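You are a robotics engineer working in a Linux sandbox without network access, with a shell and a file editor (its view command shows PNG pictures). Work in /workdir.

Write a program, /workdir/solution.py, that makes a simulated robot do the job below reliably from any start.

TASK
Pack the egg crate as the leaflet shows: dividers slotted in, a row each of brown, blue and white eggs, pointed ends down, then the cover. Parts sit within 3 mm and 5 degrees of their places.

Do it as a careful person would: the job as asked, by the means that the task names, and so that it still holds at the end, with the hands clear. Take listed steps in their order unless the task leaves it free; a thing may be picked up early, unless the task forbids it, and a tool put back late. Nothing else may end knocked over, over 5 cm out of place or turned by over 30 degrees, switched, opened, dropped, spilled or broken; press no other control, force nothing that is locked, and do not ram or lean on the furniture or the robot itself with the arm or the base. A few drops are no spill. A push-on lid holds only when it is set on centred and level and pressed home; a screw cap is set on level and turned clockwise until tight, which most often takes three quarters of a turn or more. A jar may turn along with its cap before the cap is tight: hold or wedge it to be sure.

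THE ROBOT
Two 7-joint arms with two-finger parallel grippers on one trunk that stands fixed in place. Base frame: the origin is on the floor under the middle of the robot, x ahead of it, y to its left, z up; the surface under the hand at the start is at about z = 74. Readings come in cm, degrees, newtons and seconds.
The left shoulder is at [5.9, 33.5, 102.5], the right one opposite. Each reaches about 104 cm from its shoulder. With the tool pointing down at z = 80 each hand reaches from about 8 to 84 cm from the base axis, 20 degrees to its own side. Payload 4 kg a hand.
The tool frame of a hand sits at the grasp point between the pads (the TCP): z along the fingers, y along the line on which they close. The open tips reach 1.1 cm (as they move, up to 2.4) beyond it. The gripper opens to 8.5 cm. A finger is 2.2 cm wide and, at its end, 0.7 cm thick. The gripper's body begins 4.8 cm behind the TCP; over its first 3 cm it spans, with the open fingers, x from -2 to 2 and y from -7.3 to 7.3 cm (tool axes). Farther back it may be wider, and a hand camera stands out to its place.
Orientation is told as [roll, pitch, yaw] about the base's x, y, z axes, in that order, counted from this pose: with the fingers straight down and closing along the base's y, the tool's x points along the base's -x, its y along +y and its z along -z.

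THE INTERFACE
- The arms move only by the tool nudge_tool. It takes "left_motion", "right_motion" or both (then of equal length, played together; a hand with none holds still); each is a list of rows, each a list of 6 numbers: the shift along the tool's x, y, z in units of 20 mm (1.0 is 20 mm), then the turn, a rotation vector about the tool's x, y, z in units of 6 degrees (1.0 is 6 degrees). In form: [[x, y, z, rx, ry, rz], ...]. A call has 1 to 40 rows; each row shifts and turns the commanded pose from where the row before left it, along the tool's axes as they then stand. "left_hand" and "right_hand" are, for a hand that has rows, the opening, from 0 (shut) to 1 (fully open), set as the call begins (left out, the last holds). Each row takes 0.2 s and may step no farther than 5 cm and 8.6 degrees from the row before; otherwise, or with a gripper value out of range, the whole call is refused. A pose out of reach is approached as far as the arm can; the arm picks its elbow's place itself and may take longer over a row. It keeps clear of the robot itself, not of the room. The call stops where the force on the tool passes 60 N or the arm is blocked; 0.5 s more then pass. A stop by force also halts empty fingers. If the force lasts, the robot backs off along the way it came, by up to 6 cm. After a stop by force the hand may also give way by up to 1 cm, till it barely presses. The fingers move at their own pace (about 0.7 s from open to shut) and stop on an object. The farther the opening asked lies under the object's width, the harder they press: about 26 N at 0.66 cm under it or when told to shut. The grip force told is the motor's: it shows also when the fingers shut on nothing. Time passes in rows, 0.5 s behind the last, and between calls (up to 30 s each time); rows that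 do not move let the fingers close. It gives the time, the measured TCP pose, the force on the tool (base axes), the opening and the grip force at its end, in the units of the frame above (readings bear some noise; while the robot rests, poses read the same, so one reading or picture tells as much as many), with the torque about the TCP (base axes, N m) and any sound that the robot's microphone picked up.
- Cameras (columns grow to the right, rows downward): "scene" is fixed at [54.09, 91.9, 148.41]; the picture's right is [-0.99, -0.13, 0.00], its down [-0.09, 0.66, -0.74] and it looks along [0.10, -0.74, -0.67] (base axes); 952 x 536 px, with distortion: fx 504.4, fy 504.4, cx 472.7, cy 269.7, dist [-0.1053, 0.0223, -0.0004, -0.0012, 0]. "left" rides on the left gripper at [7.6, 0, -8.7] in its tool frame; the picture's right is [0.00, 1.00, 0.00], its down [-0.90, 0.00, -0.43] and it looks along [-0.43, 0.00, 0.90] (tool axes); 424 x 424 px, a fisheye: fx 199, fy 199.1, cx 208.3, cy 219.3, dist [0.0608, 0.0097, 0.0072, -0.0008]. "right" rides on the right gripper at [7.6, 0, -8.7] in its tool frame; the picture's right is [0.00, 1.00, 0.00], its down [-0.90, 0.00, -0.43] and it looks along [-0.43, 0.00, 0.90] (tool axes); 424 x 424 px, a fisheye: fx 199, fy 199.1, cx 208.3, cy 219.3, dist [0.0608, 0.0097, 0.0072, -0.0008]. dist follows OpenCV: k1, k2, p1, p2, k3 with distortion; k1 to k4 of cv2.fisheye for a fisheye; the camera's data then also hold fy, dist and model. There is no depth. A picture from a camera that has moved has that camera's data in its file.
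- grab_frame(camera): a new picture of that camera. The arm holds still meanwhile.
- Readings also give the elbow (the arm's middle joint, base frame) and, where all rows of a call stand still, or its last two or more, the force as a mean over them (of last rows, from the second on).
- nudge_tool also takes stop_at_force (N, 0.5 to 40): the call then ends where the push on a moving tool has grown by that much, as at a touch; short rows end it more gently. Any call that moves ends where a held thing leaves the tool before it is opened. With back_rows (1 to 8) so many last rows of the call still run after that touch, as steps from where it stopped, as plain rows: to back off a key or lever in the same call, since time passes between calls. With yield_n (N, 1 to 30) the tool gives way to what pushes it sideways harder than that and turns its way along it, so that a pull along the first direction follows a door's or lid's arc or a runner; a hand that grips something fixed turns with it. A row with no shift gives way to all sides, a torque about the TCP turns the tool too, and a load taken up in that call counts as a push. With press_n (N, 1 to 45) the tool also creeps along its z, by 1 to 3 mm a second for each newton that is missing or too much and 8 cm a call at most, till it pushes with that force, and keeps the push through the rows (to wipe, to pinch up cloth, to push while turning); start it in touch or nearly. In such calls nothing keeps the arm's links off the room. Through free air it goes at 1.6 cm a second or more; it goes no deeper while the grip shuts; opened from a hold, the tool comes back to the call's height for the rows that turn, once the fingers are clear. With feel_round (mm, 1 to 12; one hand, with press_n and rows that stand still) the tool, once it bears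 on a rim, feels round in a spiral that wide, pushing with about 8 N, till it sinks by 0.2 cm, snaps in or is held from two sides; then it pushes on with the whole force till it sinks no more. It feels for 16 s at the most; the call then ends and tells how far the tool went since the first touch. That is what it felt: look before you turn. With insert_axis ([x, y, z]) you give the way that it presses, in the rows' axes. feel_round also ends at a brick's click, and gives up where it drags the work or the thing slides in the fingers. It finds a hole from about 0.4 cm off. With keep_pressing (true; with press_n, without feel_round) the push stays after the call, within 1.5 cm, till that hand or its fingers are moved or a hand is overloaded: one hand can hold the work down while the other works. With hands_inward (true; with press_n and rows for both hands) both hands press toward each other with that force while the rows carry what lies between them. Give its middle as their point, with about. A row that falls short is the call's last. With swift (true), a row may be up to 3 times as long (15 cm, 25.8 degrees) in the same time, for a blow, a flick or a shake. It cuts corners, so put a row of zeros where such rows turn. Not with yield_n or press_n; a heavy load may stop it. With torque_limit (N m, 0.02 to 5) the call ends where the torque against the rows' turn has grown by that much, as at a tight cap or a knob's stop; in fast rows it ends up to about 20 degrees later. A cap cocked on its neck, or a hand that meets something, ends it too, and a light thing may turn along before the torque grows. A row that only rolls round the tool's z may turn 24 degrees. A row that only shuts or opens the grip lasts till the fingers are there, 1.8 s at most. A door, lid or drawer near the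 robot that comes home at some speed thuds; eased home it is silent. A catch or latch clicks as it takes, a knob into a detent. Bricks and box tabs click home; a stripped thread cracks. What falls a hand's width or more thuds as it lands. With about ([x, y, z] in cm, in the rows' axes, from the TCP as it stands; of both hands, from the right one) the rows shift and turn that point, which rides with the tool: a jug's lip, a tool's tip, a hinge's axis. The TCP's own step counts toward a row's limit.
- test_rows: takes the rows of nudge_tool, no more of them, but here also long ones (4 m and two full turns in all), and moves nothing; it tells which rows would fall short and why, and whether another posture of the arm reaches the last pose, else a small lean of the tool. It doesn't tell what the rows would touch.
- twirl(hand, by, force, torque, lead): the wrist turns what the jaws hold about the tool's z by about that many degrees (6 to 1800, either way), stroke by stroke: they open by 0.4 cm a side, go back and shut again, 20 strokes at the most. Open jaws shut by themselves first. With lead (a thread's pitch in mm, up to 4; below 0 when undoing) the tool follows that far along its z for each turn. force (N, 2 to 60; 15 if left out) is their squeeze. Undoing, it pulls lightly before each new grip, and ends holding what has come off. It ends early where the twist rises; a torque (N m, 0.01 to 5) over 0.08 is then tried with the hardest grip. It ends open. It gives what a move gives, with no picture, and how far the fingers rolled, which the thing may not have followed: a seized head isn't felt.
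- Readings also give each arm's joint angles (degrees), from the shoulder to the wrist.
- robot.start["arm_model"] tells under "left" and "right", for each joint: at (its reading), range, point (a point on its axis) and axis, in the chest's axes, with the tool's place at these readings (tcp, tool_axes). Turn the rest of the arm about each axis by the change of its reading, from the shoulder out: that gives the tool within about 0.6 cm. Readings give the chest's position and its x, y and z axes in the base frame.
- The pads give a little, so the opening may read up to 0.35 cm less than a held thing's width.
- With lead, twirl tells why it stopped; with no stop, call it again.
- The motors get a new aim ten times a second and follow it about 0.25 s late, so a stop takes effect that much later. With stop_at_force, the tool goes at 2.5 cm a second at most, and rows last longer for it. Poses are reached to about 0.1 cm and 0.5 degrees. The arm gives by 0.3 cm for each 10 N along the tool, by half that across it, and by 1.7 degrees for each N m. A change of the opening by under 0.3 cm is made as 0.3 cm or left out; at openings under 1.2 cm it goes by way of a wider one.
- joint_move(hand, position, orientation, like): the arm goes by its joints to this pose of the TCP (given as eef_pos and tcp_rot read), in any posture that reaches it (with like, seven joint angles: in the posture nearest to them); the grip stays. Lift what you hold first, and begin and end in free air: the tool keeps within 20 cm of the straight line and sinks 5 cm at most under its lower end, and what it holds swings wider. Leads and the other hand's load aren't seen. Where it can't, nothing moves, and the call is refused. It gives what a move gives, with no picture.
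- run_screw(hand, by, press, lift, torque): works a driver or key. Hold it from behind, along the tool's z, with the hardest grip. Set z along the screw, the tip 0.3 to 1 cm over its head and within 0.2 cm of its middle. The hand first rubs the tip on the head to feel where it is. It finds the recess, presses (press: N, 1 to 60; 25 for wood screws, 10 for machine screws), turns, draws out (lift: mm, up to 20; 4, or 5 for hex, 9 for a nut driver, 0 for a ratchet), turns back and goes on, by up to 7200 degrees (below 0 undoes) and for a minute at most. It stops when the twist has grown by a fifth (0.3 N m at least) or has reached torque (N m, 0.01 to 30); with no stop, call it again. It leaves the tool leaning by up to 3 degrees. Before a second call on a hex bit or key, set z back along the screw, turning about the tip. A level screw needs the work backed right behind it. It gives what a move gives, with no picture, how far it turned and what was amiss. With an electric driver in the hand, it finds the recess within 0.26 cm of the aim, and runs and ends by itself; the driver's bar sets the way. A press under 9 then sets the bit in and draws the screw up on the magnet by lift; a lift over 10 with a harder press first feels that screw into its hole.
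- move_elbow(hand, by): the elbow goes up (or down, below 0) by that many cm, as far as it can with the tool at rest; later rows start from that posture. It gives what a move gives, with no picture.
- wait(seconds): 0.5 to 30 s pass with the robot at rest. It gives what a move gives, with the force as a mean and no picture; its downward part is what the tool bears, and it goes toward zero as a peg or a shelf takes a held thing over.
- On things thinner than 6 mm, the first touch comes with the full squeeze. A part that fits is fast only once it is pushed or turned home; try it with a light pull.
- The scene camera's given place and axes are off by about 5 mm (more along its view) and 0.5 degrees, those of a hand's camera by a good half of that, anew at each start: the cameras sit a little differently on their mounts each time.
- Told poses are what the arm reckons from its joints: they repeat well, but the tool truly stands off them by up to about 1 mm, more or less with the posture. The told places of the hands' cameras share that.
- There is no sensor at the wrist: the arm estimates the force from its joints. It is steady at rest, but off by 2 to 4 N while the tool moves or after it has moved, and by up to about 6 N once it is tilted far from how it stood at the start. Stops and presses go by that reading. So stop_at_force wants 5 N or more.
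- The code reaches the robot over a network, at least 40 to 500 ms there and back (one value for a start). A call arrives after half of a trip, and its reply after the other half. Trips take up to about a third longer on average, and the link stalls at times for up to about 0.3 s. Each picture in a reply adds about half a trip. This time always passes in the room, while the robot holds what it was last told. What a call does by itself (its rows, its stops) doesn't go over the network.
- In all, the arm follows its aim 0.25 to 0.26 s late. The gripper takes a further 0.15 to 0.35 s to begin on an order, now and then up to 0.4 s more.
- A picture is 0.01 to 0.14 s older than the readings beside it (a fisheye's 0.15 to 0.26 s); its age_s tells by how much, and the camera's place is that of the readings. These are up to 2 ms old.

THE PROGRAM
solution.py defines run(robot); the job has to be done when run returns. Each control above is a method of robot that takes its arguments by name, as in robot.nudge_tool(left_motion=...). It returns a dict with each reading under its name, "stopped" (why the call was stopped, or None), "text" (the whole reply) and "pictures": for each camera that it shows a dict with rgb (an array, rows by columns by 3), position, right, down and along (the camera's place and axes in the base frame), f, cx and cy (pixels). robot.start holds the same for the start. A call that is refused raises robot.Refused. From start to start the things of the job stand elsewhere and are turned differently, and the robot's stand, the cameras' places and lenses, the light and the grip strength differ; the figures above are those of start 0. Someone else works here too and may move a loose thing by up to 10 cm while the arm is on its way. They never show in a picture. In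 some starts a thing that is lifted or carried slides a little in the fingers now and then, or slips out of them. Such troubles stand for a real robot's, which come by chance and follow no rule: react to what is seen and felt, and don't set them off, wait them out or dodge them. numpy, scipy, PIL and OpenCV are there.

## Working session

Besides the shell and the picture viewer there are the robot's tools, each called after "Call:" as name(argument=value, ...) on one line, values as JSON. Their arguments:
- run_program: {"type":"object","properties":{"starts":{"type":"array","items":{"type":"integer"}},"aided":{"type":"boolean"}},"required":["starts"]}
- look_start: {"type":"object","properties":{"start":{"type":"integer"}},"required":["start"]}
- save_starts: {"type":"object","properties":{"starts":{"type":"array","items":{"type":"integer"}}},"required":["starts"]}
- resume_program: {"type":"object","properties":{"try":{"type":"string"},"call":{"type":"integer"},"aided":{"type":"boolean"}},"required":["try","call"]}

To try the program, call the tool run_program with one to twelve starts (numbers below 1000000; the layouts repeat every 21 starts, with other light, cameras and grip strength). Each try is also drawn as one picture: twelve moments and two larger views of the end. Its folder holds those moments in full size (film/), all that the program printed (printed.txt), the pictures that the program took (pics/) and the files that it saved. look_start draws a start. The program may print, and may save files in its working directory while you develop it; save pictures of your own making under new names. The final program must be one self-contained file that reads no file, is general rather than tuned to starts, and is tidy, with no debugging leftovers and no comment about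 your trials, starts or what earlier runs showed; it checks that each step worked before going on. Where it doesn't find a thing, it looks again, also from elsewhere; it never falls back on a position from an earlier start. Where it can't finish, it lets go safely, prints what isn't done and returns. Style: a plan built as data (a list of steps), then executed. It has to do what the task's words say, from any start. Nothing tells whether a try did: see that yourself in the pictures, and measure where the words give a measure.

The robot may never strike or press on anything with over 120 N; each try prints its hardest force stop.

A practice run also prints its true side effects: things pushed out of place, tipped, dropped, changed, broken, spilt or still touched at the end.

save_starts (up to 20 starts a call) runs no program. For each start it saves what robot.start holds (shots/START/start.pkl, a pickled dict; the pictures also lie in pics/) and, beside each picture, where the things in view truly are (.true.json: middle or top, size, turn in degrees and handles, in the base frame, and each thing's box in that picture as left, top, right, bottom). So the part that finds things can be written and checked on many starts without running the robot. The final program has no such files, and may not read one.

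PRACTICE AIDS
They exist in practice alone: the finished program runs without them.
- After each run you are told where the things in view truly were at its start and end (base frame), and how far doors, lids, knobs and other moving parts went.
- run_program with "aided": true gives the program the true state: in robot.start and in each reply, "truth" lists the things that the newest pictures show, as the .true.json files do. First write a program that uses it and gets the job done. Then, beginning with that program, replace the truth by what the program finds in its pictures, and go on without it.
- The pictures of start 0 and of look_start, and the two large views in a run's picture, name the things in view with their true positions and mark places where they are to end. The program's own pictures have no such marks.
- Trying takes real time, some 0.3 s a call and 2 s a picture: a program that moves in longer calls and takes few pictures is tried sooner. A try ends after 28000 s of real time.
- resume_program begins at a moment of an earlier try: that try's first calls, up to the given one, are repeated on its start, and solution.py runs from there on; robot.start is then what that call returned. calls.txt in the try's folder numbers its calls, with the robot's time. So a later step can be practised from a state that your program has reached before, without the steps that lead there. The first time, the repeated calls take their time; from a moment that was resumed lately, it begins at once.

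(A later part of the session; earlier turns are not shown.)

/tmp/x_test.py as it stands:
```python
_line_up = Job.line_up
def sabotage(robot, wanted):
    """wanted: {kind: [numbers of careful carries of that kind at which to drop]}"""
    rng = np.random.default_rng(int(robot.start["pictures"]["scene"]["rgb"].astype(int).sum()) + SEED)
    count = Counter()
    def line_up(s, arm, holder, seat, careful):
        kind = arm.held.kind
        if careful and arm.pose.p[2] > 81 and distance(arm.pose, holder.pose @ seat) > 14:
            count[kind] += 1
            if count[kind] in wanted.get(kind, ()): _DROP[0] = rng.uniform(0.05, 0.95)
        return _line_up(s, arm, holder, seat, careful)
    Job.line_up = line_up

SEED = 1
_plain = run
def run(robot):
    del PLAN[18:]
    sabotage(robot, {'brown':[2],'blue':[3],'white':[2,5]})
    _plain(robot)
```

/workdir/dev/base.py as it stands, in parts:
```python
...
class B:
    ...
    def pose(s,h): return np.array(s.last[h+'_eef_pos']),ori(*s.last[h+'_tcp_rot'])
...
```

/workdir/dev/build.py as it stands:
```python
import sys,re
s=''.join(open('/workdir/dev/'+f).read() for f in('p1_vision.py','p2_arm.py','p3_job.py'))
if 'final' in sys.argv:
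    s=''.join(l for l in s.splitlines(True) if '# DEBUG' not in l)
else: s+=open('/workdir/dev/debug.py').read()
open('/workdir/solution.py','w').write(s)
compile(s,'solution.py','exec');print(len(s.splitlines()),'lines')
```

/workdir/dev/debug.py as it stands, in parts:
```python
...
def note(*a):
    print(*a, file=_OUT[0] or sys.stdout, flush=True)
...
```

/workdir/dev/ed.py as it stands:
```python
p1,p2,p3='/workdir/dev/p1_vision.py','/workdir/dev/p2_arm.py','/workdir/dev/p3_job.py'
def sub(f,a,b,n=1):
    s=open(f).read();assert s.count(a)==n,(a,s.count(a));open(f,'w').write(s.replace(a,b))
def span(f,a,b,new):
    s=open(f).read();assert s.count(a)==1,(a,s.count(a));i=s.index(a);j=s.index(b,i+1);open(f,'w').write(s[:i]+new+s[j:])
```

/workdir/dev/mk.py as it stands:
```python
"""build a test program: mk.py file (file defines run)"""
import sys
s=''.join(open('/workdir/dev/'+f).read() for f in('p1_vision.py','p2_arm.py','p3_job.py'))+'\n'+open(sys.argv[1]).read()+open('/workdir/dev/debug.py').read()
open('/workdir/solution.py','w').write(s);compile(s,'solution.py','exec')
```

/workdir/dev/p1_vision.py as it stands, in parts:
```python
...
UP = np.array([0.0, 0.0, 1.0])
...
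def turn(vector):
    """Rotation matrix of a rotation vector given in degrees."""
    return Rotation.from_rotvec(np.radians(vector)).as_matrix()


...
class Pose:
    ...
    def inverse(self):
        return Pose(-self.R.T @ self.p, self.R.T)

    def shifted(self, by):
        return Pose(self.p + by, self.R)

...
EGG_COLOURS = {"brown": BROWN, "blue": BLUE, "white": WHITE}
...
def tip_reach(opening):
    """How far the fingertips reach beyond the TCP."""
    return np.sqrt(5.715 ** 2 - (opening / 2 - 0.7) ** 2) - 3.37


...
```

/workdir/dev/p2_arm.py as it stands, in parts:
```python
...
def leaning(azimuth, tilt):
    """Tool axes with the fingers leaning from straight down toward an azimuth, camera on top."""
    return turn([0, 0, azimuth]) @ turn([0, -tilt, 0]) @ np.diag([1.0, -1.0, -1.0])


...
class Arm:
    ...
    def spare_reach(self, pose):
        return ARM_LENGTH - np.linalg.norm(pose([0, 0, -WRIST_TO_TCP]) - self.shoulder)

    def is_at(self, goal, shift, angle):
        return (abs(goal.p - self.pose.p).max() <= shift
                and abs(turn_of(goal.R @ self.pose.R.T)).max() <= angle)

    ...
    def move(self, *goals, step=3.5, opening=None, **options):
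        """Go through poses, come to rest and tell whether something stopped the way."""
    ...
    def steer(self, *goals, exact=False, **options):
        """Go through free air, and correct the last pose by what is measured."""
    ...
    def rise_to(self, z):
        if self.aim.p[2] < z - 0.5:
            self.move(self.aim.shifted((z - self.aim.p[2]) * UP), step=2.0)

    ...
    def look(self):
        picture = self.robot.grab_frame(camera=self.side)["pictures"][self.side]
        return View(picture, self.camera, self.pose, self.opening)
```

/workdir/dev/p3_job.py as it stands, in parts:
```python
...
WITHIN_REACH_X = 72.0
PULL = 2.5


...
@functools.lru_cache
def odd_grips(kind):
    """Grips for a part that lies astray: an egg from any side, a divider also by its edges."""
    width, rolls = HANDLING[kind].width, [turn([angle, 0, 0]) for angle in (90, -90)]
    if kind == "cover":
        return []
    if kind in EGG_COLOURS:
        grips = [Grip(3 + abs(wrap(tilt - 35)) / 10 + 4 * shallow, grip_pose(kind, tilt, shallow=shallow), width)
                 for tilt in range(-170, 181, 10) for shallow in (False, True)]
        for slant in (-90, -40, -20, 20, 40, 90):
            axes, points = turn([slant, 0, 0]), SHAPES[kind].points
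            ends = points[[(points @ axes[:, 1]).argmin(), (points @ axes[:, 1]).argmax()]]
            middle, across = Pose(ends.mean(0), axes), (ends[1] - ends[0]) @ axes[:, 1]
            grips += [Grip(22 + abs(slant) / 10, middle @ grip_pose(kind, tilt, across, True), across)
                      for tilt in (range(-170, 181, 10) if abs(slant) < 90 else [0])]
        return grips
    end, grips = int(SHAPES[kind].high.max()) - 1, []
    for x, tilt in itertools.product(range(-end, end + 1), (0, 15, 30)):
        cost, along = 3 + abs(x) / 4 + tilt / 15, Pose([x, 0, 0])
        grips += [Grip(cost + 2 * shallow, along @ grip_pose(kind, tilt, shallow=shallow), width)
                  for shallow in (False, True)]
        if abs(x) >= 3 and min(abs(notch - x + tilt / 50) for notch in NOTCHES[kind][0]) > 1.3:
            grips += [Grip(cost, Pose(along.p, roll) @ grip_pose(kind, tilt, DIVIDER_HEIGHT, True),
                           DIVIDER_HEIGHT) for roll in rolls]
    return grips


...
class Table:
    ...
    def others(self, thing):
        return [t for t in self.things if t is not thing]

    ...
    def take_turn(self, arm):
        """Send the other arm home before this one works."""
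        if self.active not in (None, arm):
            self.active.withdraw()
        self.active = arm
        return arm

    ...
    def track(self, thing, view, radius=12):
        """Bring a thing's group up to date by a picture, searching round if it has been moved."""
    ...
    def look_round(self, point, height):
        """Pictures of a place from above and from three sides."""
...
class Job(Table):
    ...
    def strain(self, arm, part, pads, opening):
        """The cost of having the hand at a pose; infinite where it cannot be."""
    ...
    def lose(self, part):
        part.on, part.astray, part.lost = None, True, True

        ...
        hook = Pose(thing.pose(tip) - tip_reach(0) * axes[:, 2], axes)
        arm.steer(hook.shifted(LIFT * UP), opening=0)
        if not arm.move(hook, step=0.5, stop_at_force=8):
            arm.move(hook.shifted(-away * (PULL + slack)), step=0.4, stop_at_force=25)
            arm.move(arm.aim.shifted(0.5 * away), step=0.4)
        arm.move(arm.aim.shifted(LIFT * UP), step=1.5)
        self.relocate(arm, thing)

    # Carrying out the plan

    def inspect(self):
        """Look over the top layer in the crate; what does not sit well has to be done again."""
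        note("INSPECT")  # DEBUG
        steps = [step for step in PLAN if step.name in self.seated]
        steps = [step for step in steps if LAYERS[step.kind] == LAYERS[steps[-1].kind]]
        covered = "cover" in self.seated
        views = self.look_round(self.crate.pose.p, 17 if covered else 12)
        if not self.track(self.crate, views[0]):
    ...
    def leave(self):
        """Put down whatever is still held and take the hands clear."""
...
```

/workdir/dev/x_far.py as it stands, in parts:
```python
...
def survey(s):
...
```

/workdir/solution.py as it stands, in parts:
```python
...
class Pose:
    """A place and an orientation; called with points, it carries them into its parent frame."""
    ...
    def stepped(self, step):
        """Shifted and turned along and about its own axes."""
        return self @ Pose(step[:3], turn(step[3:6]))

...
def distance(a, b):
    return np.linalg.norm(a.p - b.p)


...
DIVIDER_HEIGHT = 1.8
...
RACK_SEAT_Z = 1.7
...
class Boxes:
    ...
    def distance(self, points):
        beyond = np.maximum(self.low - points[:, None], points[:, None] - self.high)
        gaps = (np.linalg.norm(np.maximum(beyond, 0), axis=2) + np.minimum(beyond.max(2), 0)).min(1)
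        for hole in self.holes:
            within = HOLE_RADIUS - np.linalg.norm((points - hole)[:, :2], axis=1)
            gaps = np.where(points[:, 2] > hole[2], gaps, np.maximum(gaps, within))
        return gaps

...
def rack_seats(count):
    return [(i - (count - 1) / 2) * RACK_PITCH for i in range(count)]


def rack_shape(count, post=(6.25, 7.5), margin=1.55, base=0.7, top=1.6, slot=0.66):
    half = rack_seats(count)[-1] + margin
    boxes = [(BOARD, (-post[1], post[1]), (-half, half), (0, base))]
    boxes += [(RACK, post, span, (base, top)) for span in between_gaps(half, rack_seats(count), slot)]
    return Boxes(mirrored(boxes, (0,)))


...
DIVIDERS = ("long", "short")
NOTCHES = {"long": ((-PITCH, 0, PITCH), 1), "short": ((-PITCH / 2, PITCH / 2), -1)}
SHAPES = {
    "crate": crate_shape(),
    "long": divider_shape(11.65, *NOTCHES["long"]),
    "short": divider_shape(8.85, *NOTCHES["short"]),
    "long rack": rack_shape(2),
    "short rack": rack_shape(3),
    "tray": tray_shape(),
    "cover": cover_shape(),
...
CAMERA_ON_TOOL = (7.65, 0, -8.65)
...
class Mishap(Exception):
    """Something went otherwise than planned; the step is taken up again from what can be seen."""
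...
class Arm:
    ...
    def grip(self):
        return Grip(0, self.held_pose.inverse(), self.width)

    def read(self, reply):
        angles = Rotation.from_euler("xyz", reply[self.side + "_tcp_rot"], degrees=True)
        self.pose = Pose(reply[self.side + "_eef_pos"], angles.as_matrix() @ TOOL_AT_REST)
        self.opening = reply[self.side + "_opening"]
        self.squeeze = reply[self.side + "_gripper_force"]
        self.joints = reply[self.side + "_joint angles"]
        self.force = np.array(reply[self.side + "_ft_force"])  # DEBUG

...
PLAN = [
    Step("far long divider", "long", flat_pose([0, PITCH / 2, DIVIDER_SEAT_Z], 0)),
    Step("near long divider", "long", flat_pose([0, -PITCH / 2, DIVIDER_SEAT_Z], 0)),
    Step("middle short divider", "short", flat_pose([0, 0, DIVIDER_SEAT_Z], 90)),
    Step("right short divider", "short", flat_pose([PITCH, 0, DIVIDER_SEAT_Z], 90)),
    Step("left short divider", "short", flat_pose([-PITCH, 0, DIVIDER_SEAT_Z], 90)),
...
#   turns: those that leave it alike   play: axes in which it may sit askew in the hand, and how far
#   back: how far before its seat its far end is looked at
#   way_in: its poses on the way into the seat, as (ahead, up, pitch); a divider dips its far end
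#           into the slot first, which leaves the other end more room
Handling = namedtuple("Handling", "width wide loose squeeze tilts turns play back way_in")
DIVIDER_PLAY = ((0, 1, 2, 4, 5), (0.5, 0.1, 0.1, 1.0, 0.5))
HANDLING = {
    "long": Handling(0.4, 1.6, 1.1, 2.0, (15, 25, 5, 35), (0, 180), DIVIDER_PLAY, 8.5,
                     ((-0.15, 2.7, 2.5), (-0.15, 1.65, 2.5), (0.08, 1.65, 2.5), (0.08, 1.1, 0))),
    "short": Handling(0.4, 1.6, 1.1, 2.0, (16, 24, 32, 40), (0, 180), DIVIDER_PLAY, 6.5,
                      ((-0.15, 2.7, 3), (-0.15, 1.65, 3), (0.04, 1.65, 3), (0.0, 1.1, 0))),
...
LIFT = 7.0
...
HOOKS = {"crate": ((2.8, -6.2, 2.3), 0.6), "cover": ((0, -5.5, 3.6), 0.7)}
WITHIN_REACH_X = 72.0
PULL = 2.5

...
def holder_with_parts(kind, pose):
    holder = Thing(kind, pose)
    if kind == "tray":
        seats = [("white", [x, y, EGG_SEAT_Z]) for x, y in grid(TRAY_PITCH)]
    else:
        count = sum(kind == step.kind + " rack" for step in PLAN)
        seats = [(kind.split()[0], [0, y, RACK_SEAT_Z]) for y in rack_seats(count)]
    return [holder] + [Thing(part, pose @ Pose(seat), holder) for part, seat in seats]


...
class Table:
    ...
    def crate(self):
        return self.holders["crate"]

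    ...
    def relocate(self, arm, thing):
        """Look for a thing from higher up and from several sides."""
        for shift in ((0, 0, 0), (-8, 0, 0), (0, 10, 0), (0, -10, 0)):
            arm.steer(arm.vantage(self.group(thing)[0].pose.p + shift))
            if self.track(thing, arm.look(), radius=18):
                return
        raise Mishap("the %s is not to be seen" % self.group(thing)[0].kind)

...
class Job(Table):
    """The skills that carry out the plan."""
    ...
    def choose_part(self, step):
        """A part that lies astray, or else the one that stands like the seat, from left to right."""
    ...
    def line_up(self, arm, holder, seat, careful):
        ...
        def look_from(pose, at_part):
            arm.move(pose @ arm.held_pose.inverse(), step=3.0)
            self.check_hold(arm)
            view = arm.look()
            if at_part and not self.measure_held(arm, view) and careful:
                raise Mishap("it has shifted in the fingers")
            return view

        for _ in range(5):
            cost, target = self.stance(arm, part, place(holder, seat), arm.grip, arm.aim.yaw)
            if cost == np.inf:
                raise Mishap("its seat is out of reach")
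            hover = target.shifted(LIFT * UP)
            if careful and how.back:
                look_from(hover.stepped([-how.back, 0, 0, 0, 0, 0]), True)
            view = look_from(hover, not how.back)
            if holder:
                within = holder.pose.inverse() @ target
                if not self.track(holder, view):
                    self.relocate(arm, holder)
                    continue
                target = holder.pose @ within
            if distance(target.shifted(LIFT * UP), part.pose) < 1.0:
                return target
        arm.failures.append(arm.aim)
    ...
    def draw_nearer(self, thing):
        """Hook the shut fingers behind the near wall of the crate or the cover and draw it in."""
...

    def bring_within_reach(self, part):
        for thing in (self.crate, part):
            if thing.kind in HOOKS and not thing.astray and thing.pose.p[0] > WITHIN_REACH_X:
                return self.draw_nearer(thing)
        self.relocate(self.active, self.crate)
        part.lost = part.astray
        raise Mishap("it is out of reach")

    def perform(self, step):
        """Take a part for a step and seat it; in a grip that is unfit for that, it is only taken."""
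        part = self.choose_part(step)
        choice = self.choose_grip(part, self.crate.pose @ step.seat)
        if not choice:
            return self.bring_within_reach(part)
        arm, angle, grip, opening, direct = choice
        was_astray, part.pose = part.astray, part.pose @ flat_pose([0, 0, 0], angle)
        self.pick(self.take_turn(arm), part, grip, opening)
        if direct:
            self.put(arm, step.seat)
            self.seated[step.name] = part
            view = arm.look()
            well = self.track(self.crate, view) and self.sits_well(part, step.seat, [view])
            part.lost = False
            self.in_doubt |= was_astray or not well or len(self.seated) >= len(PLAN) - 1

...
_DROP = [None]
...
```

```bash
cd /workdir; cat > /tmp/e1.py <<'E'
import sys;sys.path.insert(0,'/workdir/dev')
from ed import *
sub(p1,'''    "long rack": rack_shape(2),
    "short rack": rack_shape(3),
''','''    **{rack: rack_shape(count) for rack, (_, count) in RACKS.items()},
''')
sub(p1,'''SHAPES = {
''','''RACKS = {"long rack": ("long", 2), "short rack": ("short", 3)}
SHAPES = {
''')
sub(p3,'''        count = sum(kind == step.kind + " rack" for step in PLAN)
        seats = [(kind.split()[0], [0, y, RACK_SEAT_Z]) for y in rack_seats(count)]
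''','''        part, count = RACKS.get(kind, (None, 0))
        seats = [(part, [0, y, RACK_SEAT_Z]) for y in rack_seats(count)]
''')
sub(p3,'''#   back: how far before its seat its far end is looked at
''','''#   backdrop: how far ahead of its seat the crate's floor is bare, to see its far end against
''')
sub(p3,'play back way_in','play backdrop way_in')
sub(p3,'DIVIDER_PLAY, 8.5,','DIVIDER_PLAY, 8.7,')
sub(p3,'DIVIDER_PLAY, 6.5,','DIVIDER_PLAY, 5.9,')
sub(p3,'''            if careful and how.back:
                look_from(hover.stepped([-how.back, 0, 0, 0, 0, 0]), True)
            view = look_from(hover, not how.back)
''','''            if careful and how.backdrop:
                eye, end = arm.grip.pose(CAMERA_ON_TOOL), part.shape.high.max(0)
                seen_at = end[0] + (end[0] - eye[0]) * (LIFT + DIVIDER_HEIGHT) / (eye[2] - end[2])
                look_from(hover @ Pose([how.backdrop - seen_at, 0, 0]), True)
            view = look_from(hover, not how.backdrop)
''')
sub(p3,'''WITHIN_REACH_X = 72.0
''','''NEAR_ENOUGH_X, TOO_FAR_X = 72.0, 75.2
''')
span(p3,'''    def bring_within_reach(self, part):''','''    def perform''','''    def bring_within_reach(self, part):
        for thing in (part, self.crate):
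            if thing.kind in HOOKS and not part.astray and thing.pose.p[0] > NEAR_ENOUGH_X:
                return self.draw_nearer(thing)
        self.relocate(self.active, self.crate)
        part.lost = part.astray
        raise Mishap("it is out of reach")

''')
sub(p3,'''        part = self.choose_part(step)
        choice = self.choose_grip''','''        if step.kind in DIVIDERS and self.crate.pose.p[0] > TOO_FAR_X:
            return self.draw_nearer(self.crate)
        part = self.choose_part(step)
        choice = self.choose_grip''')
E
python3 /tmp/e1.py; python3 - <<'E'
s=open('/workdir/dev/x_far.py').read();s=s[:s.index('_hwp =')];open('/workdir/dev/x_far.py','w').write(s)
E
cat > dev/x_sab.py <<'E'
_line_up = Job.line_up
def sabotage(robot, wanted, spread):
    """wanted: {kind: [numbers of careful carries of that kind at which to drop]}"""
    rng = np.random.default_rng(int(robot.start["pictures"]["scene"]["rgb"].astype(int).sum()) + SEED)
    count = Counter()
    def line_up(s, arm, holder, seat, careful):
        kind = arm.held.kind
        if careful and arm.pose.p[2] > 81 and distance(arm.pose, holder.pose @ seat) > 14:
            count[kind] += 1
            if count[kind] in wanted.get(kind, ()): _DROP[0] = max(rng.uniform(*spread), 0)
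        return _line_up(s, arm, holder, seat, careful)
    Job.line_up = line_up
E
cat > dev/sab.py <<'E'
"""sab.py SEED 'a:b (steps deleted)' 'wanted dict' 'lo,hi' -> solution.py with practice drops"""
import sys,subprocess
s=open('/workdir/dev/x_sab.py').read()+'''
SEED = %s
_plain = run
def run(robot):
    del PLAN[%s]
    sabotage(robot, %s, (%s))
    _plain(robot)
'''%tuple(sys.argv[1:5])
open('/tmp/x_test.py','w').write(s);subprocess.run(['python3','/workdir/dev/mk.py','/tmp/x_test.py'])
E
python3 dev/build.py; cd dev; timeout 500 python3 mock.py 3 | tail -3; grep "overhang [-0-9]" /tmp/mock3.txt | head -5;cd ..; python3 dev/sab.py 0 "2:17" "{'cover':[1,2,3]}" "-0.3,0.9"
```

```text
1809 lines
The crate is packed.
MOCK done 271 calls 92 pictures
   overhang -0.01
   overhang 0.07
   overhang 0.05
   overhang 0.05
   overhang -0.00
```

Call:
run_program(starts=[0,3,9,17], aided=true)

```text
start 0: the program ran to its end; ended at 457 s after 257 calls; force stops 0; side effects: none; picture: runs/021_start0/film.png
truly, at the start (base frame, cm): egg crate middle [70.8, 15.0, 75.7], turned -101.0 degrees; long divider middle [48.8, 28.7, 75.7], turned -67.0 degrees; long divider middle [51.9, 30.0, 75.7], turned -67.0 degrees; short divider middle [49.4, -10.1, 75.7], turned -91.0 degrees; short divider middle [52.8, -10.1, 75.7], turned -91.0 degrees; short divider middle [56.2, -10.2, 75.7], turned -91.0 degrees; white egg middle [70.5, -29.6, 77.4], turned -98.0 degrees; white egg middle [66.8, -9.7, 77.4], turned -98.0 degrees; white egg middle [77.7, -24.1, 77.4], turned -98.0 degrees; white egg middle [72.3, -16.9, 77.4], turned -98.0 degrees; blue egg middle [65.1, -22.4, 77.4], turned -98.0 degrees; blue egg middle [76.9, -30.4, 77.4], turned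 -98.0 degrees; blue egg middle [73.1, -10.5, 77.4], turned -98.0 degrees; blue egg middle [78.6, -17.7, 77.4], turned -98.0 degrees; brown egg middle [71.4, -23.2, 77.4], turned -98.0 degrees; brown egg middle [65.9, -16.0, 77.4], turned -98.0 degrees
truly, at the end (base frame, cm): egg crate middle [70.8, 15.0, 75.7], turned -101.0 degrees; long divider middle [68.1, 15.6, 76.5], turned -101.0 degrees; long divider middle [73.5, 14.4, 76.5], turned -101.0 degrees; short divider middle [49.4, -10.1, 75.7], turned -91.0 degrees; short divider middle [52.8, -10.1, 75.7], turned -91.0 degrees; short divider middle [56.2, -10.2, 75.7], turned -91.0 degrees; white egg middle [70.5, -29.6, 77.4], turned -98.0 degrees; white egg middle [66.8, -9.7, 77.4], turned -98.0 degrees; white egg middle [77.7, -24.1, 77.4], turned -98.0 degrees; white egg middle [72.3, -16.9, 77.4], turned -98.0 degrees; blue egg middle [65.1, -22.4, 77.4], turned -98.0 degrees; blue egg middle [76.9, -30.4, 77.4], turned -98.0 degrees; blue egg middle [73.1, -10.5, 77.4], turned -98.0 degrees; blue egg middle [78.6, -17.7, 77.4], turned -98.0 degrees; brown egg middle [71.4, -23.2, 77.4], turned -98.0 degrees; brown egg middle [65.9, -16.0, 77.4], turned -98.0 degrees

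start 3: the program ran to its end; ended at 437 s after 247 calls; force stops 0; side effects: none; picture: runs/021_start3/film.png
truly, at the start (base frame, cm): egg crate middle [72.8, 13.6, 75.7], turned -82.0 degrees; long divider middle [49.7, 30.5, 75.7], turned -107.0 degrees; long divider middle [52.9, 29.5, 75.7], turned -107.0 degrees; short divider middle [47.5, -4.9, 75.7], turned -79.0 degrees; short divider middle [50.9, -4.2, 75.7], turned -79.0 degrees; short divider middle [54.2, -3.6, 75.7], turned -79.0 degrees; white egg middle [71.1, -28.1, 77.4], turned -88.0 degrees; white egg middle [63.9, -9.1, 77.4], turned -88.0 degrees; white egg middle [77.3, -21.4, 77.4], turned -88.0 degrees; white egg middle [70.6, -15.3, 77.4], turned -88.0 degrees; blue egg middle [64.5, -21.9, 77.4], turned -88.0 degrees; blue egg middle [77.5, -27.8, 77.4], turned -88.0 degrees; blue egg middle [70.3, -8.9, 77.4], turned -88.0 degrees; blue egg middle [77.0, -15.0, 77.4], turned -88.0 degrees; brown egg middle [70.9, -21.7, 77.4], turned -88.0 degrees; brown egg middle [64.2, -15.5, 77.4], turned -88.0 degrees
truly, at the end (base frame, cm): egg crate middle [72.8, 13.6, 75.7], turned -82.0 degrees; long divider middle [75.6, 14.0, 76.5], turned 98.0 degrees; long divider middle [70.1, 13.2, 76.5], turned 98.0 degrees; short divider middle [47.5, -4.9, 75.7], turned -79.0 degrees; short divider middle [50.9, -4.2, 75.7], turned -79.0 degrees; short divider middle [54.2, -3.6, 75.7], turned -79.0 degrees; white egg middle [71.1, -28.1, 77.4], turned -88.0 degrees; white egg middle [63.9, -9.1, 77.4], turned -88.0 degrees; white egg middle [77.3, -21.4, 77.4], turned -88.0 degrees; white egg middle [70.6, -15.3, 77.4], turned -88.0 degrees; blue egg middle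 [64.5, -21.9, 77.4], turned -88.0 degrees; blue egg middle [77.5, -27.8, 77.4], turned -88.0 degrees; blue egg middle [70.3, -8.9, 77.4], turned -88.0 degrees; blue egg middle [77.0, -15.0, 77.4], turned -88.0 degrees; brown egg middle [70.9, -21.7, 77.4], turned -88.0 degrees; brown egg middle [64.2, -15.5, 77.4], turned -88.0 degrees

start 9: the program ran to its end; ended at 447 s after 262 calls; force stops 0; side effects: none; picture: runs/021_start9/film.png
truly, at the start (base frame, cm): egg crate middle [68.3, 14.3, 75.7], turned -89.0 degrees; long divider middle [45.4, 29.9, 75.7], turned -89.0 degrees; long divider middle [48.8, 30.0, 75.7], turned -89.0 degrees; short divider middle [45.2, -9.3, 75.7], turned -90.0 degrees; short divider middle [48.6, -9.3, 75.7], turned -90.0 degrees; short divider middle [52.0, -9.3, 75.7], turned -90.0 degrees; white egg middle [70.3, -25.3, 77.4], turned -84.0 degrees; white egg middle [62.0, -6.9, 77.4], turned -84.0 degrees; white egg middle [76.0, -18.3, 77.4], turned -84.0 degrees; white egg middle [69.0, -12.6, 77.4], turned -84.0 degrees; blue egg middle [63.3, -19.6, 77.4], turned -84.0 degrees; blue egg middle [76.7, -24.7, 77.4], turned -84.0 degrees; blue egg middle [68.4, -6.2, 77.4], turned -84.0 degrees; blue egg middle [75.4, -12.0, 77.4], turned -84.0 degrees; brown egg middle [69.6, -19.0, 77.4], turned -84.0 degrees; brown egg middle [62.6, -13.2, 77.4], turned -84.0 degrees
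truly, at the end (base frame, cm): egg crate middle [68.3, 14.3, 75.7], turned -89.0 degrees; long divider middle [65.5, 14.3, 76.5], turned -89.0 degrees; long divider middle [71.1, 14.4, 76.5], turned -88.0 degrees; short divider middle [45.2, -9.3, 75.7], turned -90.0 degrees; short divider middle [48.6, -9.3, 75.7], turned -90.0 degrees; short divider middle [52.0, -9.3, 75.7], turned -90.0 degrees; white egg middle [70.3, -25.3, 77.4], turned -84.0 degrees; white egg middle [62.0, -6.9, 77.4], turned -84.0 degrees; white egg middle [76.0, -18.3, 77.4], turned -84.0 degrees; white egg middle [69.0, -12.6, 77.4], turned -84.0 degrees; blue egg middle [63.3, -19.6, 77.4], turned -84.0 degrees; blue egg middle [76.7, -24.7, 77.4], turned -84.0 degrees; blue egg middle [68.4, -6.2, 77.4], turned -84.0 degrees; blue egg middle [75.4, -12.0, 77.4], turned -84.0 degrees; brown egg middle [69.6, -19.0, 77.4], turned -84.0 degrees; brown egg middle [62.6, -13.2, 77.4], turned -84.0 degrees

start 17: the program ran to its end; ended at 470 s after 256 calls; force stops 0; side effects: none; picture: runs/021_start17/film.png
truly, at the start (base frame, cm): egg crate middle [73.9, 15.0, 75.7], turned -87.0 degrees; long divider middle [48.8, 34.1, 75.7], turned -107.0 degrees; long divider middle [52.1, 33.2, 75.7], turned -107.0 degrees; short divider middle [45.2, 1.4, 75.7], turned -91.0 degrees; short divider middle [48.6, 1.3, 75.7], turned -91.0 degrees; short divider middle [52.0, 1.3, 75.7], turned -91.0 degrees; white egg middle [68.9, -24.4, 77.4], turned -95.0 degrees; white egg middle [64.1, -4.8, 77.4], turned -95.0 degrees; white egg middle [75.8, -18.6, 77.4], turned -95.0 degrees; white egg middle [69.9, -11.7, 77.4], turned -95.0 degrees; blue egg middle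 [63.0, -17.5, 77.4], turned -95.0 degrees; blue egg middle [75.3, -24.9, 77.4], turned -95.0 degrees; blue egg middle [70.5, -5.3, 77.4], turned -95.0 degrees; blue egg middle [76.3, -12.2, 77.4], turned -95.0 degrees; brown egg middle [69.4, -18.0, 77.4], turned -95.0 degrees; brown egg middle [63.6, -11.1, 77.4], turned -95.0 degrees
truly, at the end (base frame, cm): egg crate middle [73.9, 15.0, 75.7], turned -87.0 degrees; long divider middle [76.7, 15.2, 76.5], turned 93.0 degrees; long divider middle [71.1, 14.9, 76.5], turned 93.0 degrees; short divider middle [45.2, 1.4, 75.7], turned -91.0 degrees; short divider middle [48.6, 1.3, 75.7], turned -91.0 degrees; short divider middle [52.0, 1.3, 75.7], turned -91.0 degrees; white egg middle [68.9, -24.4, 77.4], turned -95.0 degrees; white egg middle [64.1, -4.8, 77.4], turned -95.0 degrees; white egg middle [75.8, -18.6, 77.4], turned -95.0 degrees; white egg middle [69.9, -11.7, 77.4], turned -95.0 degrees; blue egg middle [63.0, -17.5, 77.4], turned -95.0 degrees; blue egg middle [75.3, -24.9, 77.4], turned -95.0 degrees; blue egg middle [70.5, -5.3, 77.4], turned -95.0 degrees; blue egg middle [76.3, -12.2, 77.4], turned -95.0 degrees; brown egg middle [69.4, -18.0, 77.4], turned -95.0 degrees; brown egg middle [63.6, -11.1, 77.4], turned -95.0 degrees
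```

```bash
cd /workdir; for s in 0 3 9 17; do echo == $s; grep "PRINT\|!!\|recognise\|sits cover" runs/021_start$s/notes.txt | sed 's/stopped: stopped in row//; s/evidence [0-9.]* <[^>]*>//' | cut -c1-120 | head -24; done
```

```text
== 0
   !! dropped on purpose at <71.06 24.08 90.70 y-99.3 t170.2>
PRINT cover: it is not in the hand
   recognise cover  score 0.55 <70.74 29.73 76.33 y-100.1 t7.9> [0.55]
   recognise cover  score 0.55 <70.75 29.72 76.34 y-100.1 t8.0> [0.55]
   !! dropped on purpose at <70.90 18.27 91.17 y-100.6 t170.1>
PRINT cover: it is not in the hand
   recognise cover  score 0.52 <70.72 25.33 76.63 y-101.3 t8.7> [0.52]
   recognise cover  score 0.51 <70.70 25.32 76.63 y-101.4 t8.8> [0.51]
   !! dropped on purpose at <71.14 29.73 90.30 y-98.1 t169.9>
PRINT cover: it is not in the hand
   recognise cover  score 0.53 <71.50 33.84 76.06 y-97.8 t7.5> [0.53]
   sits cover <0.02 -0.00 0.03 y-0.0 t0.2> 0.79/254
   sits cover <0.06 -0.02 0.05 y-0.1 t0.8> 0.82/1595
PRINT The crate is packed.
== 3
   !! dropped on purpose at <71.57 33.46 90.03 y-79.8 t169.9>
PRINT cover: it is not in the hand
   recognise cover  score 0.57 <71.30 37.56 75.89 y-79.7 t7.5> [0.57]
   !! dropped on purpose at <71.06 39.23 89.62 y-79.1 t170.2>
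PRINT cover: it is not in the hand
   recognise cover  score 0.54 <70.85 42.32 74.18 y-78.4 t0.1> [0.54]
   !! dropped on purpose at <71.38 36.42 89.88 y-79.7 t169.7>
PRINT cover: it is not in the hand
   recognise cover  score 0.53 <70.72 42.43 74.15 y-76.4 t0.2> [0.53]
   recognise cover  score 0.53 <70.70 42.42 74.18 y-76.5 t0.1> [0.53]
   sits cover <-0.02 0.01 0.05 y0.0 t0.4> 0.74/289
   sits cover <-0.03 0.06 0.06 y-0.0 t0.1> 0.77/1656
PRINT The crate is packed.
== 9
   !! dropped on purpose at <68.34 28.93 90.42 y-87.2 t169.9>
PRINT cover: it is not in the hand
   recognise cover  score 0.46 <68.20 35.04 75.99 y-86.2 t7.8> [0.46]
   recognise cover  score 0.50 <68.21 35.06 76.03 y-86.2 t7.8> [0.5]
   !! dropped on purpose at <68.37 40.22 89.60 y-86.0 t169.7>
PRINT cover: it is not in the hand
   recognise cover  score 0.49 <68.53 43.07 74.06 y-86.1 t0.7> [0.49]
   !! dropped on purpose at <68.42 34.54 89.99 y-86.8 t169.9>
PRINT cover: it is not in the hand
   recognise cover  score 0.49 <68.32 40.59 74.00 y-85.9 t0.5> [0.49]
   recognise cover  score 0.49 <68.31 40.60 74.03 y-86.0 t1.0> [0.49]
   sits cover <-0.02 -0.01 0.06 y-0.1 t0.5> 0.70/291
   sits cover <-0.02 -0.00 0.03 y0.0 t0.6> 0.82/1502
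PRINT The crate is packed.
== 17
   !! dropped on purpose at <73.07 20.98 91.03 y-86.4 t169.9>
PRINT cover: it is not in the hand
   recognise cover  score 0.57 <72.09 25.28 76.66 y-86.8 t8.9> [0.57]
   !! dropped on purpose at <71.83 29.20 90.35 y-85.9 t170.1>
PRINT cover: it is not in the hand
   recognise cover  score 0.58 <70.90 35.36 76.01 y-86.2 t7.5> [0.58]
   recognise cover  score 0.58 <70.95 35.36 76.00 y-86.2 t7.7> [0.58]
   !! dropped on purpose at <72.54 23.68 90.61 y-86.4 t170.3>
PRINT cover: it is not in the hand
   recognise cover  score 0.59 <71.55 30.55 76.36 y-88.5 t8.0> [0.59]
   recognise cover  score 0.59 <71.57 30.56 76.34 y-88.6 t8.0> [0.59]
   sits cover <0.01 0.01 0.04 y0.1 t0.7> 0.77/245
   sits cover <0.02 0.04 0.02 y0.0 t0.4> 0.85/1568
PRINT The crate is packed.
```

```bash
cd /workdir; cat > /tmp/e1.py <<'E'
import sys;sys.path.insert(0,'/workdir/dev')
from ed import *
sub(p3,'''    # Carrying out the plan
''','''    def drag_clear(self, part):
        """Press the shut fingers on a part that no grip gets at, and drag it to where it has more room."""
        def room(way):
            points = part.pose(part.shape.core) + way + UP
            gaps = [thing.shape.distance(thing.pose.inverse()(points)) for thing in self.others(part)]
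            return np.minimum(np.min(gaps, axis=0), 2).mean() - 0.01 * way[0] * (part.pose.p[0] - 62) / 10

        way = max((turn(angle * UP) @ [DRAG, 0, 0] for angle in range(0, 360, 30)), key=room)
        points = part.pose(part.shape.points)
        near = np.linalg.norm((points - part.pose.p)[:, :2], axis=1) < 1.5
        top, options = np.array([*part.pose.p[:2], points[near, 2].max()]), []
        for arm, azimuth, tilt in itertools.product(self.arms.values(), range(-120, 121, 15), (5, 20, 35)):
            axes = leaning(azimuth, tilt)
            touch = Pose(top + 1.1 * axes[2, 0] * UP - tip_reach(0) * axes[:, 2], axes)
            cost = sum(self.strain(arm, part, pads, 0) for pads in (touch, touch.shifted(way)))
            options.append((cost + tilt / 5, arm, touch))
        cost, arm, touch = min(options, key=lambda option: option[0])
        note("   drag %.1f" % cost, way, arm.side, touch, part.pose)  # DEBUG
        self.lose(part)
        if cost == np.inf:
            raise Mishap("no finger gets at it")
        self.take_turn(arm).rise_to(touch.p[2] + LIFT)
        arm.steer(touch.shifted(LIFT * UP), touch.shifted(2 * UP), opening=0)
        arm.move(touch.shifted(-0.3 * UP), step=0.4, stop_at_force=6)
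        arm.move(arm.aim.shifted(way), step=0.2, press_n=7)
        note("   dragged", arm.pose, arm.force)  # DEBUG
        arm.move(arm.aim.shifted(LIFT * UP), step=1.5)

    # Carrying out the plan
''')
span(p3,'''    def bring_within_reach(self, part):''','''    def perform''','''    def bring_within_reach(self, part):
        if part.astray and part.kind not in HOOKS:
            return self.drag_clear(part)
        for thing in (part, self.crate):
            if thing.kind in HOOKS and thing.pose.tilt < 2 and thing.pose.p[0] > NEAR_ENOUGH_X:
                return self.draw_nearer(thing)
        self.relocate(self.active, self.crate)
        part.lost = part.astray
        raise Mishap("it is out of reach")

''')
sub(p3,'''PULL = 2.5
''','''PULL, DRAG = 2.5, 1.6
''')
E
python3 /tmp/e1.py; cat > dev/x_drag.py <<'E'
# practice only: knock the first eggs over in their cells, and allow no odd grips for them
_put = Job.put
_n = Counter()
def put(s, arm, seat):
    part = arm.held
    _put(s, arm, seat)
    if part.kind in EGG_COLOURS and not _n[id(part)]:
        _n[id(part)] += 1
        rng = np.random.default_rng(int(abs(part.pose.p.sum()) * 1000))
        way = turn(rng.uniform(0, 360) * UP) @ [1, 0, 0]
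        axes = leaning(arm.aim.yaw, 25)
        p = Pose(part.pose.p + 2.2 * UP - 2.9 * way - tip_reach(0) * axes[:, 2], axes)
        arm.move(p.shifted(6 * UP), opening=0); arm.move(p, step=0.6, stop_at_force=8)
        arm.move(p.shifted(way * rng.uniform(1.8, 3.0)), step=0.3, stop_at_force=8); arm.move(arm.aim.shifted(6 * UP))
        note("KNOCKED")
Job.put = put
_odd = odd_grips
def odd_grips(kind): return [] if kind in EGG_COLOURS else _odd(kind)
_cg = Job.choose_grip
def choose_grip(s, part, target):
    if part.astray and part.kind in EGG_COLOURS and part.pose.tilt > 12 and _n[id(part), 1] < 3:
        _n[id(part), 1] += 1; return ()
    g = globals(); g["odd_grips"] = _odd
    return _cg(s, part, target)
Job.choose_grip = choose_grip
del PLAN[11:]
E
python3 dev/mk.py dev/x_drag.py
```

```text
(no output)
```

Call:
run_program(starts=[0,9], aided=true)

```text
start 0: the program ran to its end; ended at 927 s after 502 calls; force stops 0; side effects: none; picture: runs/022_start0/film.png
truly, at the start (base frame, cm): egg crate middle [70.8, 15.0, 75.7], turned -101.0 degrees; long divider middle [48.8, 28.7, 75.7], turned -67.0 degrees; long divider middle [51.9, 30.0, 75.7], turned -67.0 degrees; short divider middle [49.4, -10.1, 75.7], turned -91.0 degrees; short divider middle [52.8, -10.1, 75.7], turned -91.0 degrees; short divider middle [56.2, -10.2, 75.7], turned -91.0 degrees; white egg middle [70.5, -29.6, 77.4], turned -98.0 degrees; white egg middle [66.8, -9.7, 77.4], turned -98.0 degrees; white egg middle [77.7, -24.1, 77.4], turned -98.0 degrees; white egg middle [72.3, -16.9, 77.4], turned -98.0 degrees; blue egg middle [65.1, -22.4, 77.4], turned -98.0 degrees; blue egg middle [76.9, -30.4, 77.4], turned -98.0 degrees; blue egg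 middle [73.1, -10.5, 77.4], turned -98.0 degrees; blue egg middle [78.6, -17.7, 77.4], turned -98.0 degrees; brown egg middle [71.4, -23.2, 77.4], turned -98.0 degrees; brown egg middle [65.9, -16.0, 77.4], turned -98.0 degrees
truly, at the end (base frame, cm): egg crate middle [71.0, 15.0, 75.7], turned -101.0 degrees; long divider middle [68.3, 15.5, 76.5], turned -101.0 degrees; long divider middle [73.7, 14.4, 76.5], turned -101.0 degrees; short divider middle [72.1, 20.5, 76.5], turned -11.0 degrees; short divider middle [71.0, 15.0, 76.5], turned -11.0 degrees; short divider middle [69.9, 9.5, 76.5], turned -11.0 degrees; white egg middle [70.6, -29.6, 77.4], turned -98.0 degrees; white egg middle [66.8, -9.7, 77.4], turned -98.0 degrees; white egg middle [77.8, -24.1, 77.4], turned -98.0 degrees; white egg middle [72.3, -16.9, 77.4], turned -98.0 degrees; blue egg middle [65.1, -22.4, 77.4], turned -98.0 degrees; blue egg middle [76.9, -30.4, 77.4], turned -98.0 degrees; blue egg middle [70.4, 12.3, 77.4], turned -113.0 degrees; blue egg middle [69.3, 6.7, 77.4], turned -112.0 degrees; brown egg middle [75.9, 11.2, 77.4], turned -113.0 degrees; brown egg middle [77.0, 16.6, 77.4], turned -113.0 degrees

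start 9: the program ran to its end; ended at 1138 s after 640 calls; force stops 0; side effects: none; picture: runs/022_start9/film.png
truly, at the start (base frame, cm): egg crate middle [68.3, 14.3, 75.7], turned -89.0 degrees; long divider middle [45.4, 29.9, 75.7], turned -89.0 degrees; long divider middle [48.8, 30.0, 75.7], turned -89.0 degrees; short divider middle [45.2, -9.3, 75.7], turned -90.0 degrees; short divider middle [48.6, -9.3, 75.7], turned -90.0 degrees; short divider middle [52.0, -9.3, 75.7], turned -90.0 degrees; white egg middle [70.3, -25.3, 77.4], turned -84.0 degrees; white egg middle [62.0, -6.9, 77.4], turned -84.0 degrees; white egg middle [76.0, -18.3, 77.4], turned -84.0 degrees; white egg middle [69.0, -12.6, 77.4], turned -84.0 degrees; blue egg middle [63.3, -19.6, 77.4], turned -84.0 degrees; blue egg middle [76.7, -24.7, 77.4], turned -84.0 degrees; blue egg middle [68.4, -6.2, 77.4], turned -84.0 degrees; blue egg middle [75.4, -12.0, 77.4], turned -84.0 degrees; brown egg middle [69.6, -19.0, 77.4], turned -84.0 degrees; brown egg middle [62.6, -13.2, 77.4], turned -84.0 degrees
truly, at the end (base frame, cm): egg crate middle [68.2, 14.3, 75.7], turned -89.0 degrees; long divider middle [65.5, 14.2, 76.5], turned -89.0 degrees; long divider middle [71.0, 14.3, 76.5], turned -89.0 degrees; short divider middle [68.3, 8.7, 76.5], turned 1.0 degrees; short divider middle [68.2, 14.2, 76.5], turned 1.0 degrees; short divider middle [68.1, 19.8, 76.5], turned 1.0 degrees; white egg middle [70.3, -25.3, 77.4], turned -84.0 degrees; white egg middle [62.0, -6.9, 77.4], turned -84.0 degrees; white egg middle [76.0, -18.3, 77.4], turned -84.0 degrees; white egg middle [69.0, -12.6, 77.4], turned -84.0 degrees; blue egg middle [63.3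, -19.6, 77.4], turned -84.0 degrees; blue egg middle [76.7, -24.7, 77.4], turned -84.0 degrees; blue egg middle [68.3, 11.5, 77.4], turned -100.0 degrees; blue egg middle [68.4, 5.9, 77.4], turned -93.0 degrees; brown egg middle [73.9, 11.6, 77.4], turned -10.0 degrees; brown egg middle [73.8, 17.2, 77.4], turned -77.0 degrees
```

```bash
cd /workdir; for s in 0 9; do echo == $s; grep "PRINT\|!!\|recognise\|drag\|KNOCK\|grip [0-9.]* .*False)" runs/022_start$s/notes.txt | grep -v "force on the tool changed" | sed 's/stopped: stopped in row//; s/evidence [0-9.]* <[^>]*>//; s/> \[[-0-9. ]*\]$/>/' | cut -c1-135 | head -48; done
```

```text
== 0
KNOCKED
KNOCKED
PRINT brown egg 1: it does not sit well
   recognise brown  score 0.54 <78.42 22.69 77.78 y145.0 t30.0>
   drag 2.6 [-1.39 -0.8   0.  ] left <78.22 22.74 82.59 y-15.0 t175.0> <78.42 22.69 77.78 y145.0 t30.0>
   dragged <77.05 21.99 82.44 y-15.1 t174.5>
   recognise brown  score 0.57 <78.02 22.37 77.84 y1.7 t13.6>
   drag 4.1 [ 1.39 -0.8   0.  ] left <77.26 22.58 82.86 y-15.0 t160.0> <78.02 22.37 77.84 y1.7 t13.6>
   dragged <78.78 21.85 82.72 y-15.1 t159.6>
   recognise brown  score 0.50 <78.47 22.11 77.78 y2.9 t18.2>
   drag 2.6 [-1.39  0.8   0.  ] left <78.27 22.16 82.63 y-15.0 t175.0> <78.47 22.11 77.78 y2.9 t18.2>
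   dragged <77.10 22.74 82.47 y-15.2 t174.8>
   recognise brown  score 0.55 <77.98 22.45 77.91 y150.2 t16.0>
PRINT brown egg 1: it does not sit well
KNOCKED
KNOCKED
KNOCKED
PRINT blue egg 3: it does not sit well
   drag 1.1 [ 0.8  -1.39  0.  ] left <69.92 12.50 82.58 y-15.0 t175.0> <70.12 12.44 77.72 y-102.4 t15.9>
   dragged <70.81 11.23 82.60 y-15.4 t174.7>
   recognise blue  score 0.65 <70.38 12.11 77.83 y-70.1 t5.3>
KNOCKED
PRINT blue egg 4: it does not sit well
   recognise blue  score 0.80 <68.77 7.19 77.84 y4.0 t30.1>
   drag 1.1 [ 0.8  -1.39  0.  ] left <68.60 7.29 82.65 y-30.0 t175.0> <68.77 7.19 77.84 y4.0 t30.1>
   dragged <69.60 5.83 82.63 y-29.6 t174.7>
   recognise blue  score 0.70 <69.03 6.72 77.82 y0.6 t11.6>
PRINT blue egg 4: the fingers met something
   recognise blue  score 0.64 <69.11 6.69 77.49 y-1.6 t167.0>
   drag 1.2 [1.39 0.8  0.  ] left <68.94 6.79 83.03 y-30.0 t175.0> <69.11 6.69 77.49 y-1.6 t167.0>
   dragged <70.34 7.58 82.51 y-30.1 t174.9>
   recognise blue  score 0.66 <69.27 6.74 77.80 y-73.8 t3.0>
PRINT The crate is packed.
== 9
KNOCKED
KNOCKED
KNOCKED
PRINT brown egg 3: it does not sit well
   recognise brown  score 0.64 <73.36 11.97 77.86 y3.0 t27.7>
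   drag 1.4 [ 1.39 -0.8   0.  ] left <73.17 12.03 82.68 y-15.0 t175.0> <73.36 11.97 77.86 y3.0 t27.7>
   dragged <74.56 11.13 82.66 y-15.3 t174.6>
   recognise brown  score 0.60 <73.79 11.69 77.81 y0.9 t16.6>
   drag 1.9 [ 1.39 -0.8   0.  ] left <73.60 11.74 82.67 y-15.0 t175.0> <73.79 11.69 77.81 y0.9 t16.6>
   dragged <75.08 10.97 82.64 y-14.9 t174.9>
   recognise brown  score 0.56 <74.25 11.45 77.82 y3.7 t17.1>
   drag 1.1 [-1.39  0.8   0.  ] left <74.06 11.50 82.67 y-15.0 t175.0> <74.25 11.45 77.82 y3.7 t17.1>
   dragged <72.92 12.23 82.47 y-14.9 t174.2>
   recognise brown  score 0.56 <74.04 11.61 77.86 y-0.8 t9.1>
PRINT brown egg 3: it does not sit well
KNOCKED
PRINT brown egg 4: it does not sit well
PRINT brown egg 4: the fingers met something
   recognise brown  score 0.64 <73.87 6.05 77.78 y0.5 t7.7>
PRINT brown egg 4: the fingers met something
   recognise brown  score 0.67 <73.86 6.06 77.83 y0.1 t10.0>
PRINT brown egg 4: the fingers met something
   recognise brown  score 0.61 <73.88 6.06 77.81 y0.3 t10.2>
PRINT brown egg 4: the fingers met something
   recognise brown  score 0.64 <73.87 6.06 77.79 y0.1 t9.0>
PRINT brown egg 4: the fingers met something
   recognise brown  score 0.61 <73.87 6.07 77.82 y0.1 t9.5>
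PRINT brown egg 4: the fingers met something
   recognise brown  score 0.61 <73.87 6.04 77.81 y73.1 t4.7>
PRINT brown egg 4: it does not sit well
KNOCKED
PRINT blue egg 3: it does not sit well
   drag 1.1 [-0.8  -1.39  0.  ] left <68.33 11.86 82.56 y-15.0 t175.0> <68.53 11.81 77.71 y-87.6 t17.8>
   dragged <67.74 10.42 82.44 y-14.9 t174.2>
   recognise blue  score 0.62 <68.35 11.49 77.87 y-71.7 t1.9>
KNOCKED
PRINT blue egg 4: it does not sit well
   recognise blue  score 0.73 <67.91 5.70 77.84 y-74.6 t25.1>
   drag 1.1 [ 0.8  -1.39  0.  ] left <67.73 5.80 82.67 y-30.0 t175.0> <67.91 5.70 77.84 y-74.6 t25.1>
   dragged <68.51 4.35 82.56 y-30.0 t175.0>
   recognise blue  score 0.73 <68.11 5.21 77.75 y-1.8 t33.1>
   drag 1.1 [0.8  1.39 0.  ] left <67.93 5.31 82.54 y-30.0 t175.0> <68.11 5.21 77.75 y-1.8 t33.1>
   dragged <68.82 6.60 82.44 y-30.0 t174.6>
   recognise blue  score 0.70 <68.32 5.64 77.88 y-0.1 t11.1>
PRINT The crate is packed.
```

```bash
cd /workdir; grep "t167" runs/022_start0/notes.txt | head -1 | cut -c1-220; grep -A12 "brown egg 4: it does not sit well" runs/022_start9/notes.txt | grep -v "agree\|picture" | head -12 | cut -c1-200; grep "option" runs/022_start9/notes.txt | tail -14 | head -9 | cut -c1-150; cat > dev/x_low.py <<'E'
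def run(robot):
    job = Job(robot); job.survey()
    tray = job.holders["tray"]
    views = job.look_round(tray.pose.p, 15); job.track(tray, views[0])
    arm = job.active
    for back, tilt in ((14, 50), (20, 50)):
        for az in (-40, 10, 60):
            pose = Pose(tray.pose.p + turn(az * UP) @ [-back, 0, 9.5], leaning(az, tilt))
            arm.move(pose); note("LOW", back, az, arm.is_at(pose, .3, 1), arm.spare_reach(pose), arm.joints); views.append(arm.look())
    import pickle
    pickle.dump(([(v.picture, v.tool.p, v.tool.R) for v in views], arm.camera.__dict__, [(t.kind, t.pose.p, t.pose.R) for t in job.things]), open("low.pkl", "wb"))
    job.leave()
E
python3 dev/mk.py dev/x_low.py
```

```text
   recognise blue evidence 0.76 <69.26 6.42 78.21 y63.5 t158.8> score 0.64 <69.11 6.69 77.49 y-1.6 t167.0> [0.62 0.64 0.37 0.61 0.35 0.34 0.62 0.46 0.63 0.49 0.38 0.42]
PRINT brown egg 4: it does not sit well
STEP brown egg 4
   option 10.54 right turn 180 grip 0.0 <-0.50 0.00 1.49 y0.0 t145.0> (4.85, True) <73.66 5.54 79.23 y97.5 t144.5>
   measure brown <73.91 6.11 77.75 y91.3 t9.0> 1.00/64 True
   !! call 341 t=607.2 stopped: stopped in row 8 (right hand): the force on the tool changed by as much as was asked; the commanded pose now lies on the row's line, as far along as the tool got
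PRINT brown egg 4: the fingers met something
STEP brown egg 4
--
PRINT brown egg 4: it does not sit well
STEP brown egg 4
   option 9.15 right turn 135 grip 0.0 <-0.50 0.00 1.49 y0.0 t145.0> (4.85, True) <73.46 5.70 79.23 y48.1 t142.2>
   measure brown <74.05 6.13 77.76 y46.3 t3.7> 0.92/64 True
   option 14.10 left turn 45 grip 4.5 <-0.09 0.00 1.57 y0.0 t160.0> (4.85, True) <73.56 12.00 79.29 y-43.7 t151.5>
   option 3.51 right turn 120 grip 0.0 <-0.50 0.00 1.49 y0.0 t145.0> (5.5, True) <63.61 -26.23 79.26 y35.4 t145.0>
   option 10.54 right turn 180 grip 0.0 <-0.50 0.00 1.49 y0.0 t145.0> (4.85, True) <73.66 5.54 79.23 y97.5 t144.5>
   option 11.44 left turn 285 grip 0.7 <-0.62 0.00 1.44 y0.0 t140.0> (4.85, True) <73.52 6.68 79.18 y-80.8 t136.2>
   option 11.04 right turn 90 grip 0.7 <-0.62 0.00 1.44 y0.0 t140.0> (4.85, True) <73.62 5.40 79.24 y98.8 t137.7>
   option 10.93 left turn 270 grip 0.0 <-0.50 0.00 1.49 y0.0 t145.0> (4.85, True) <73.61 6.53 79.29 y-96.6 t144.4>
   option 10.99 left turn 285 grip 0.0 <-0.50 0.00 1.49 y0.0 t145.0> (4.85, True) <73.51 6.50 79.26 y-81.1 t143.3>
   option 12.06 left turn 270 grip 1.4 <-0.31 0.00 1.54 y0.0 t152.0> (4.85, True) <73.62 6.34 79.35 y-94.5 t151.9>
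   option 9.54 right turn 330 grip 0.0 <-0.50 0.00 1.49 y0.0 t145.0> (4.85, True) <73.39 5.70 79.27 y45.6 t141.6>
```

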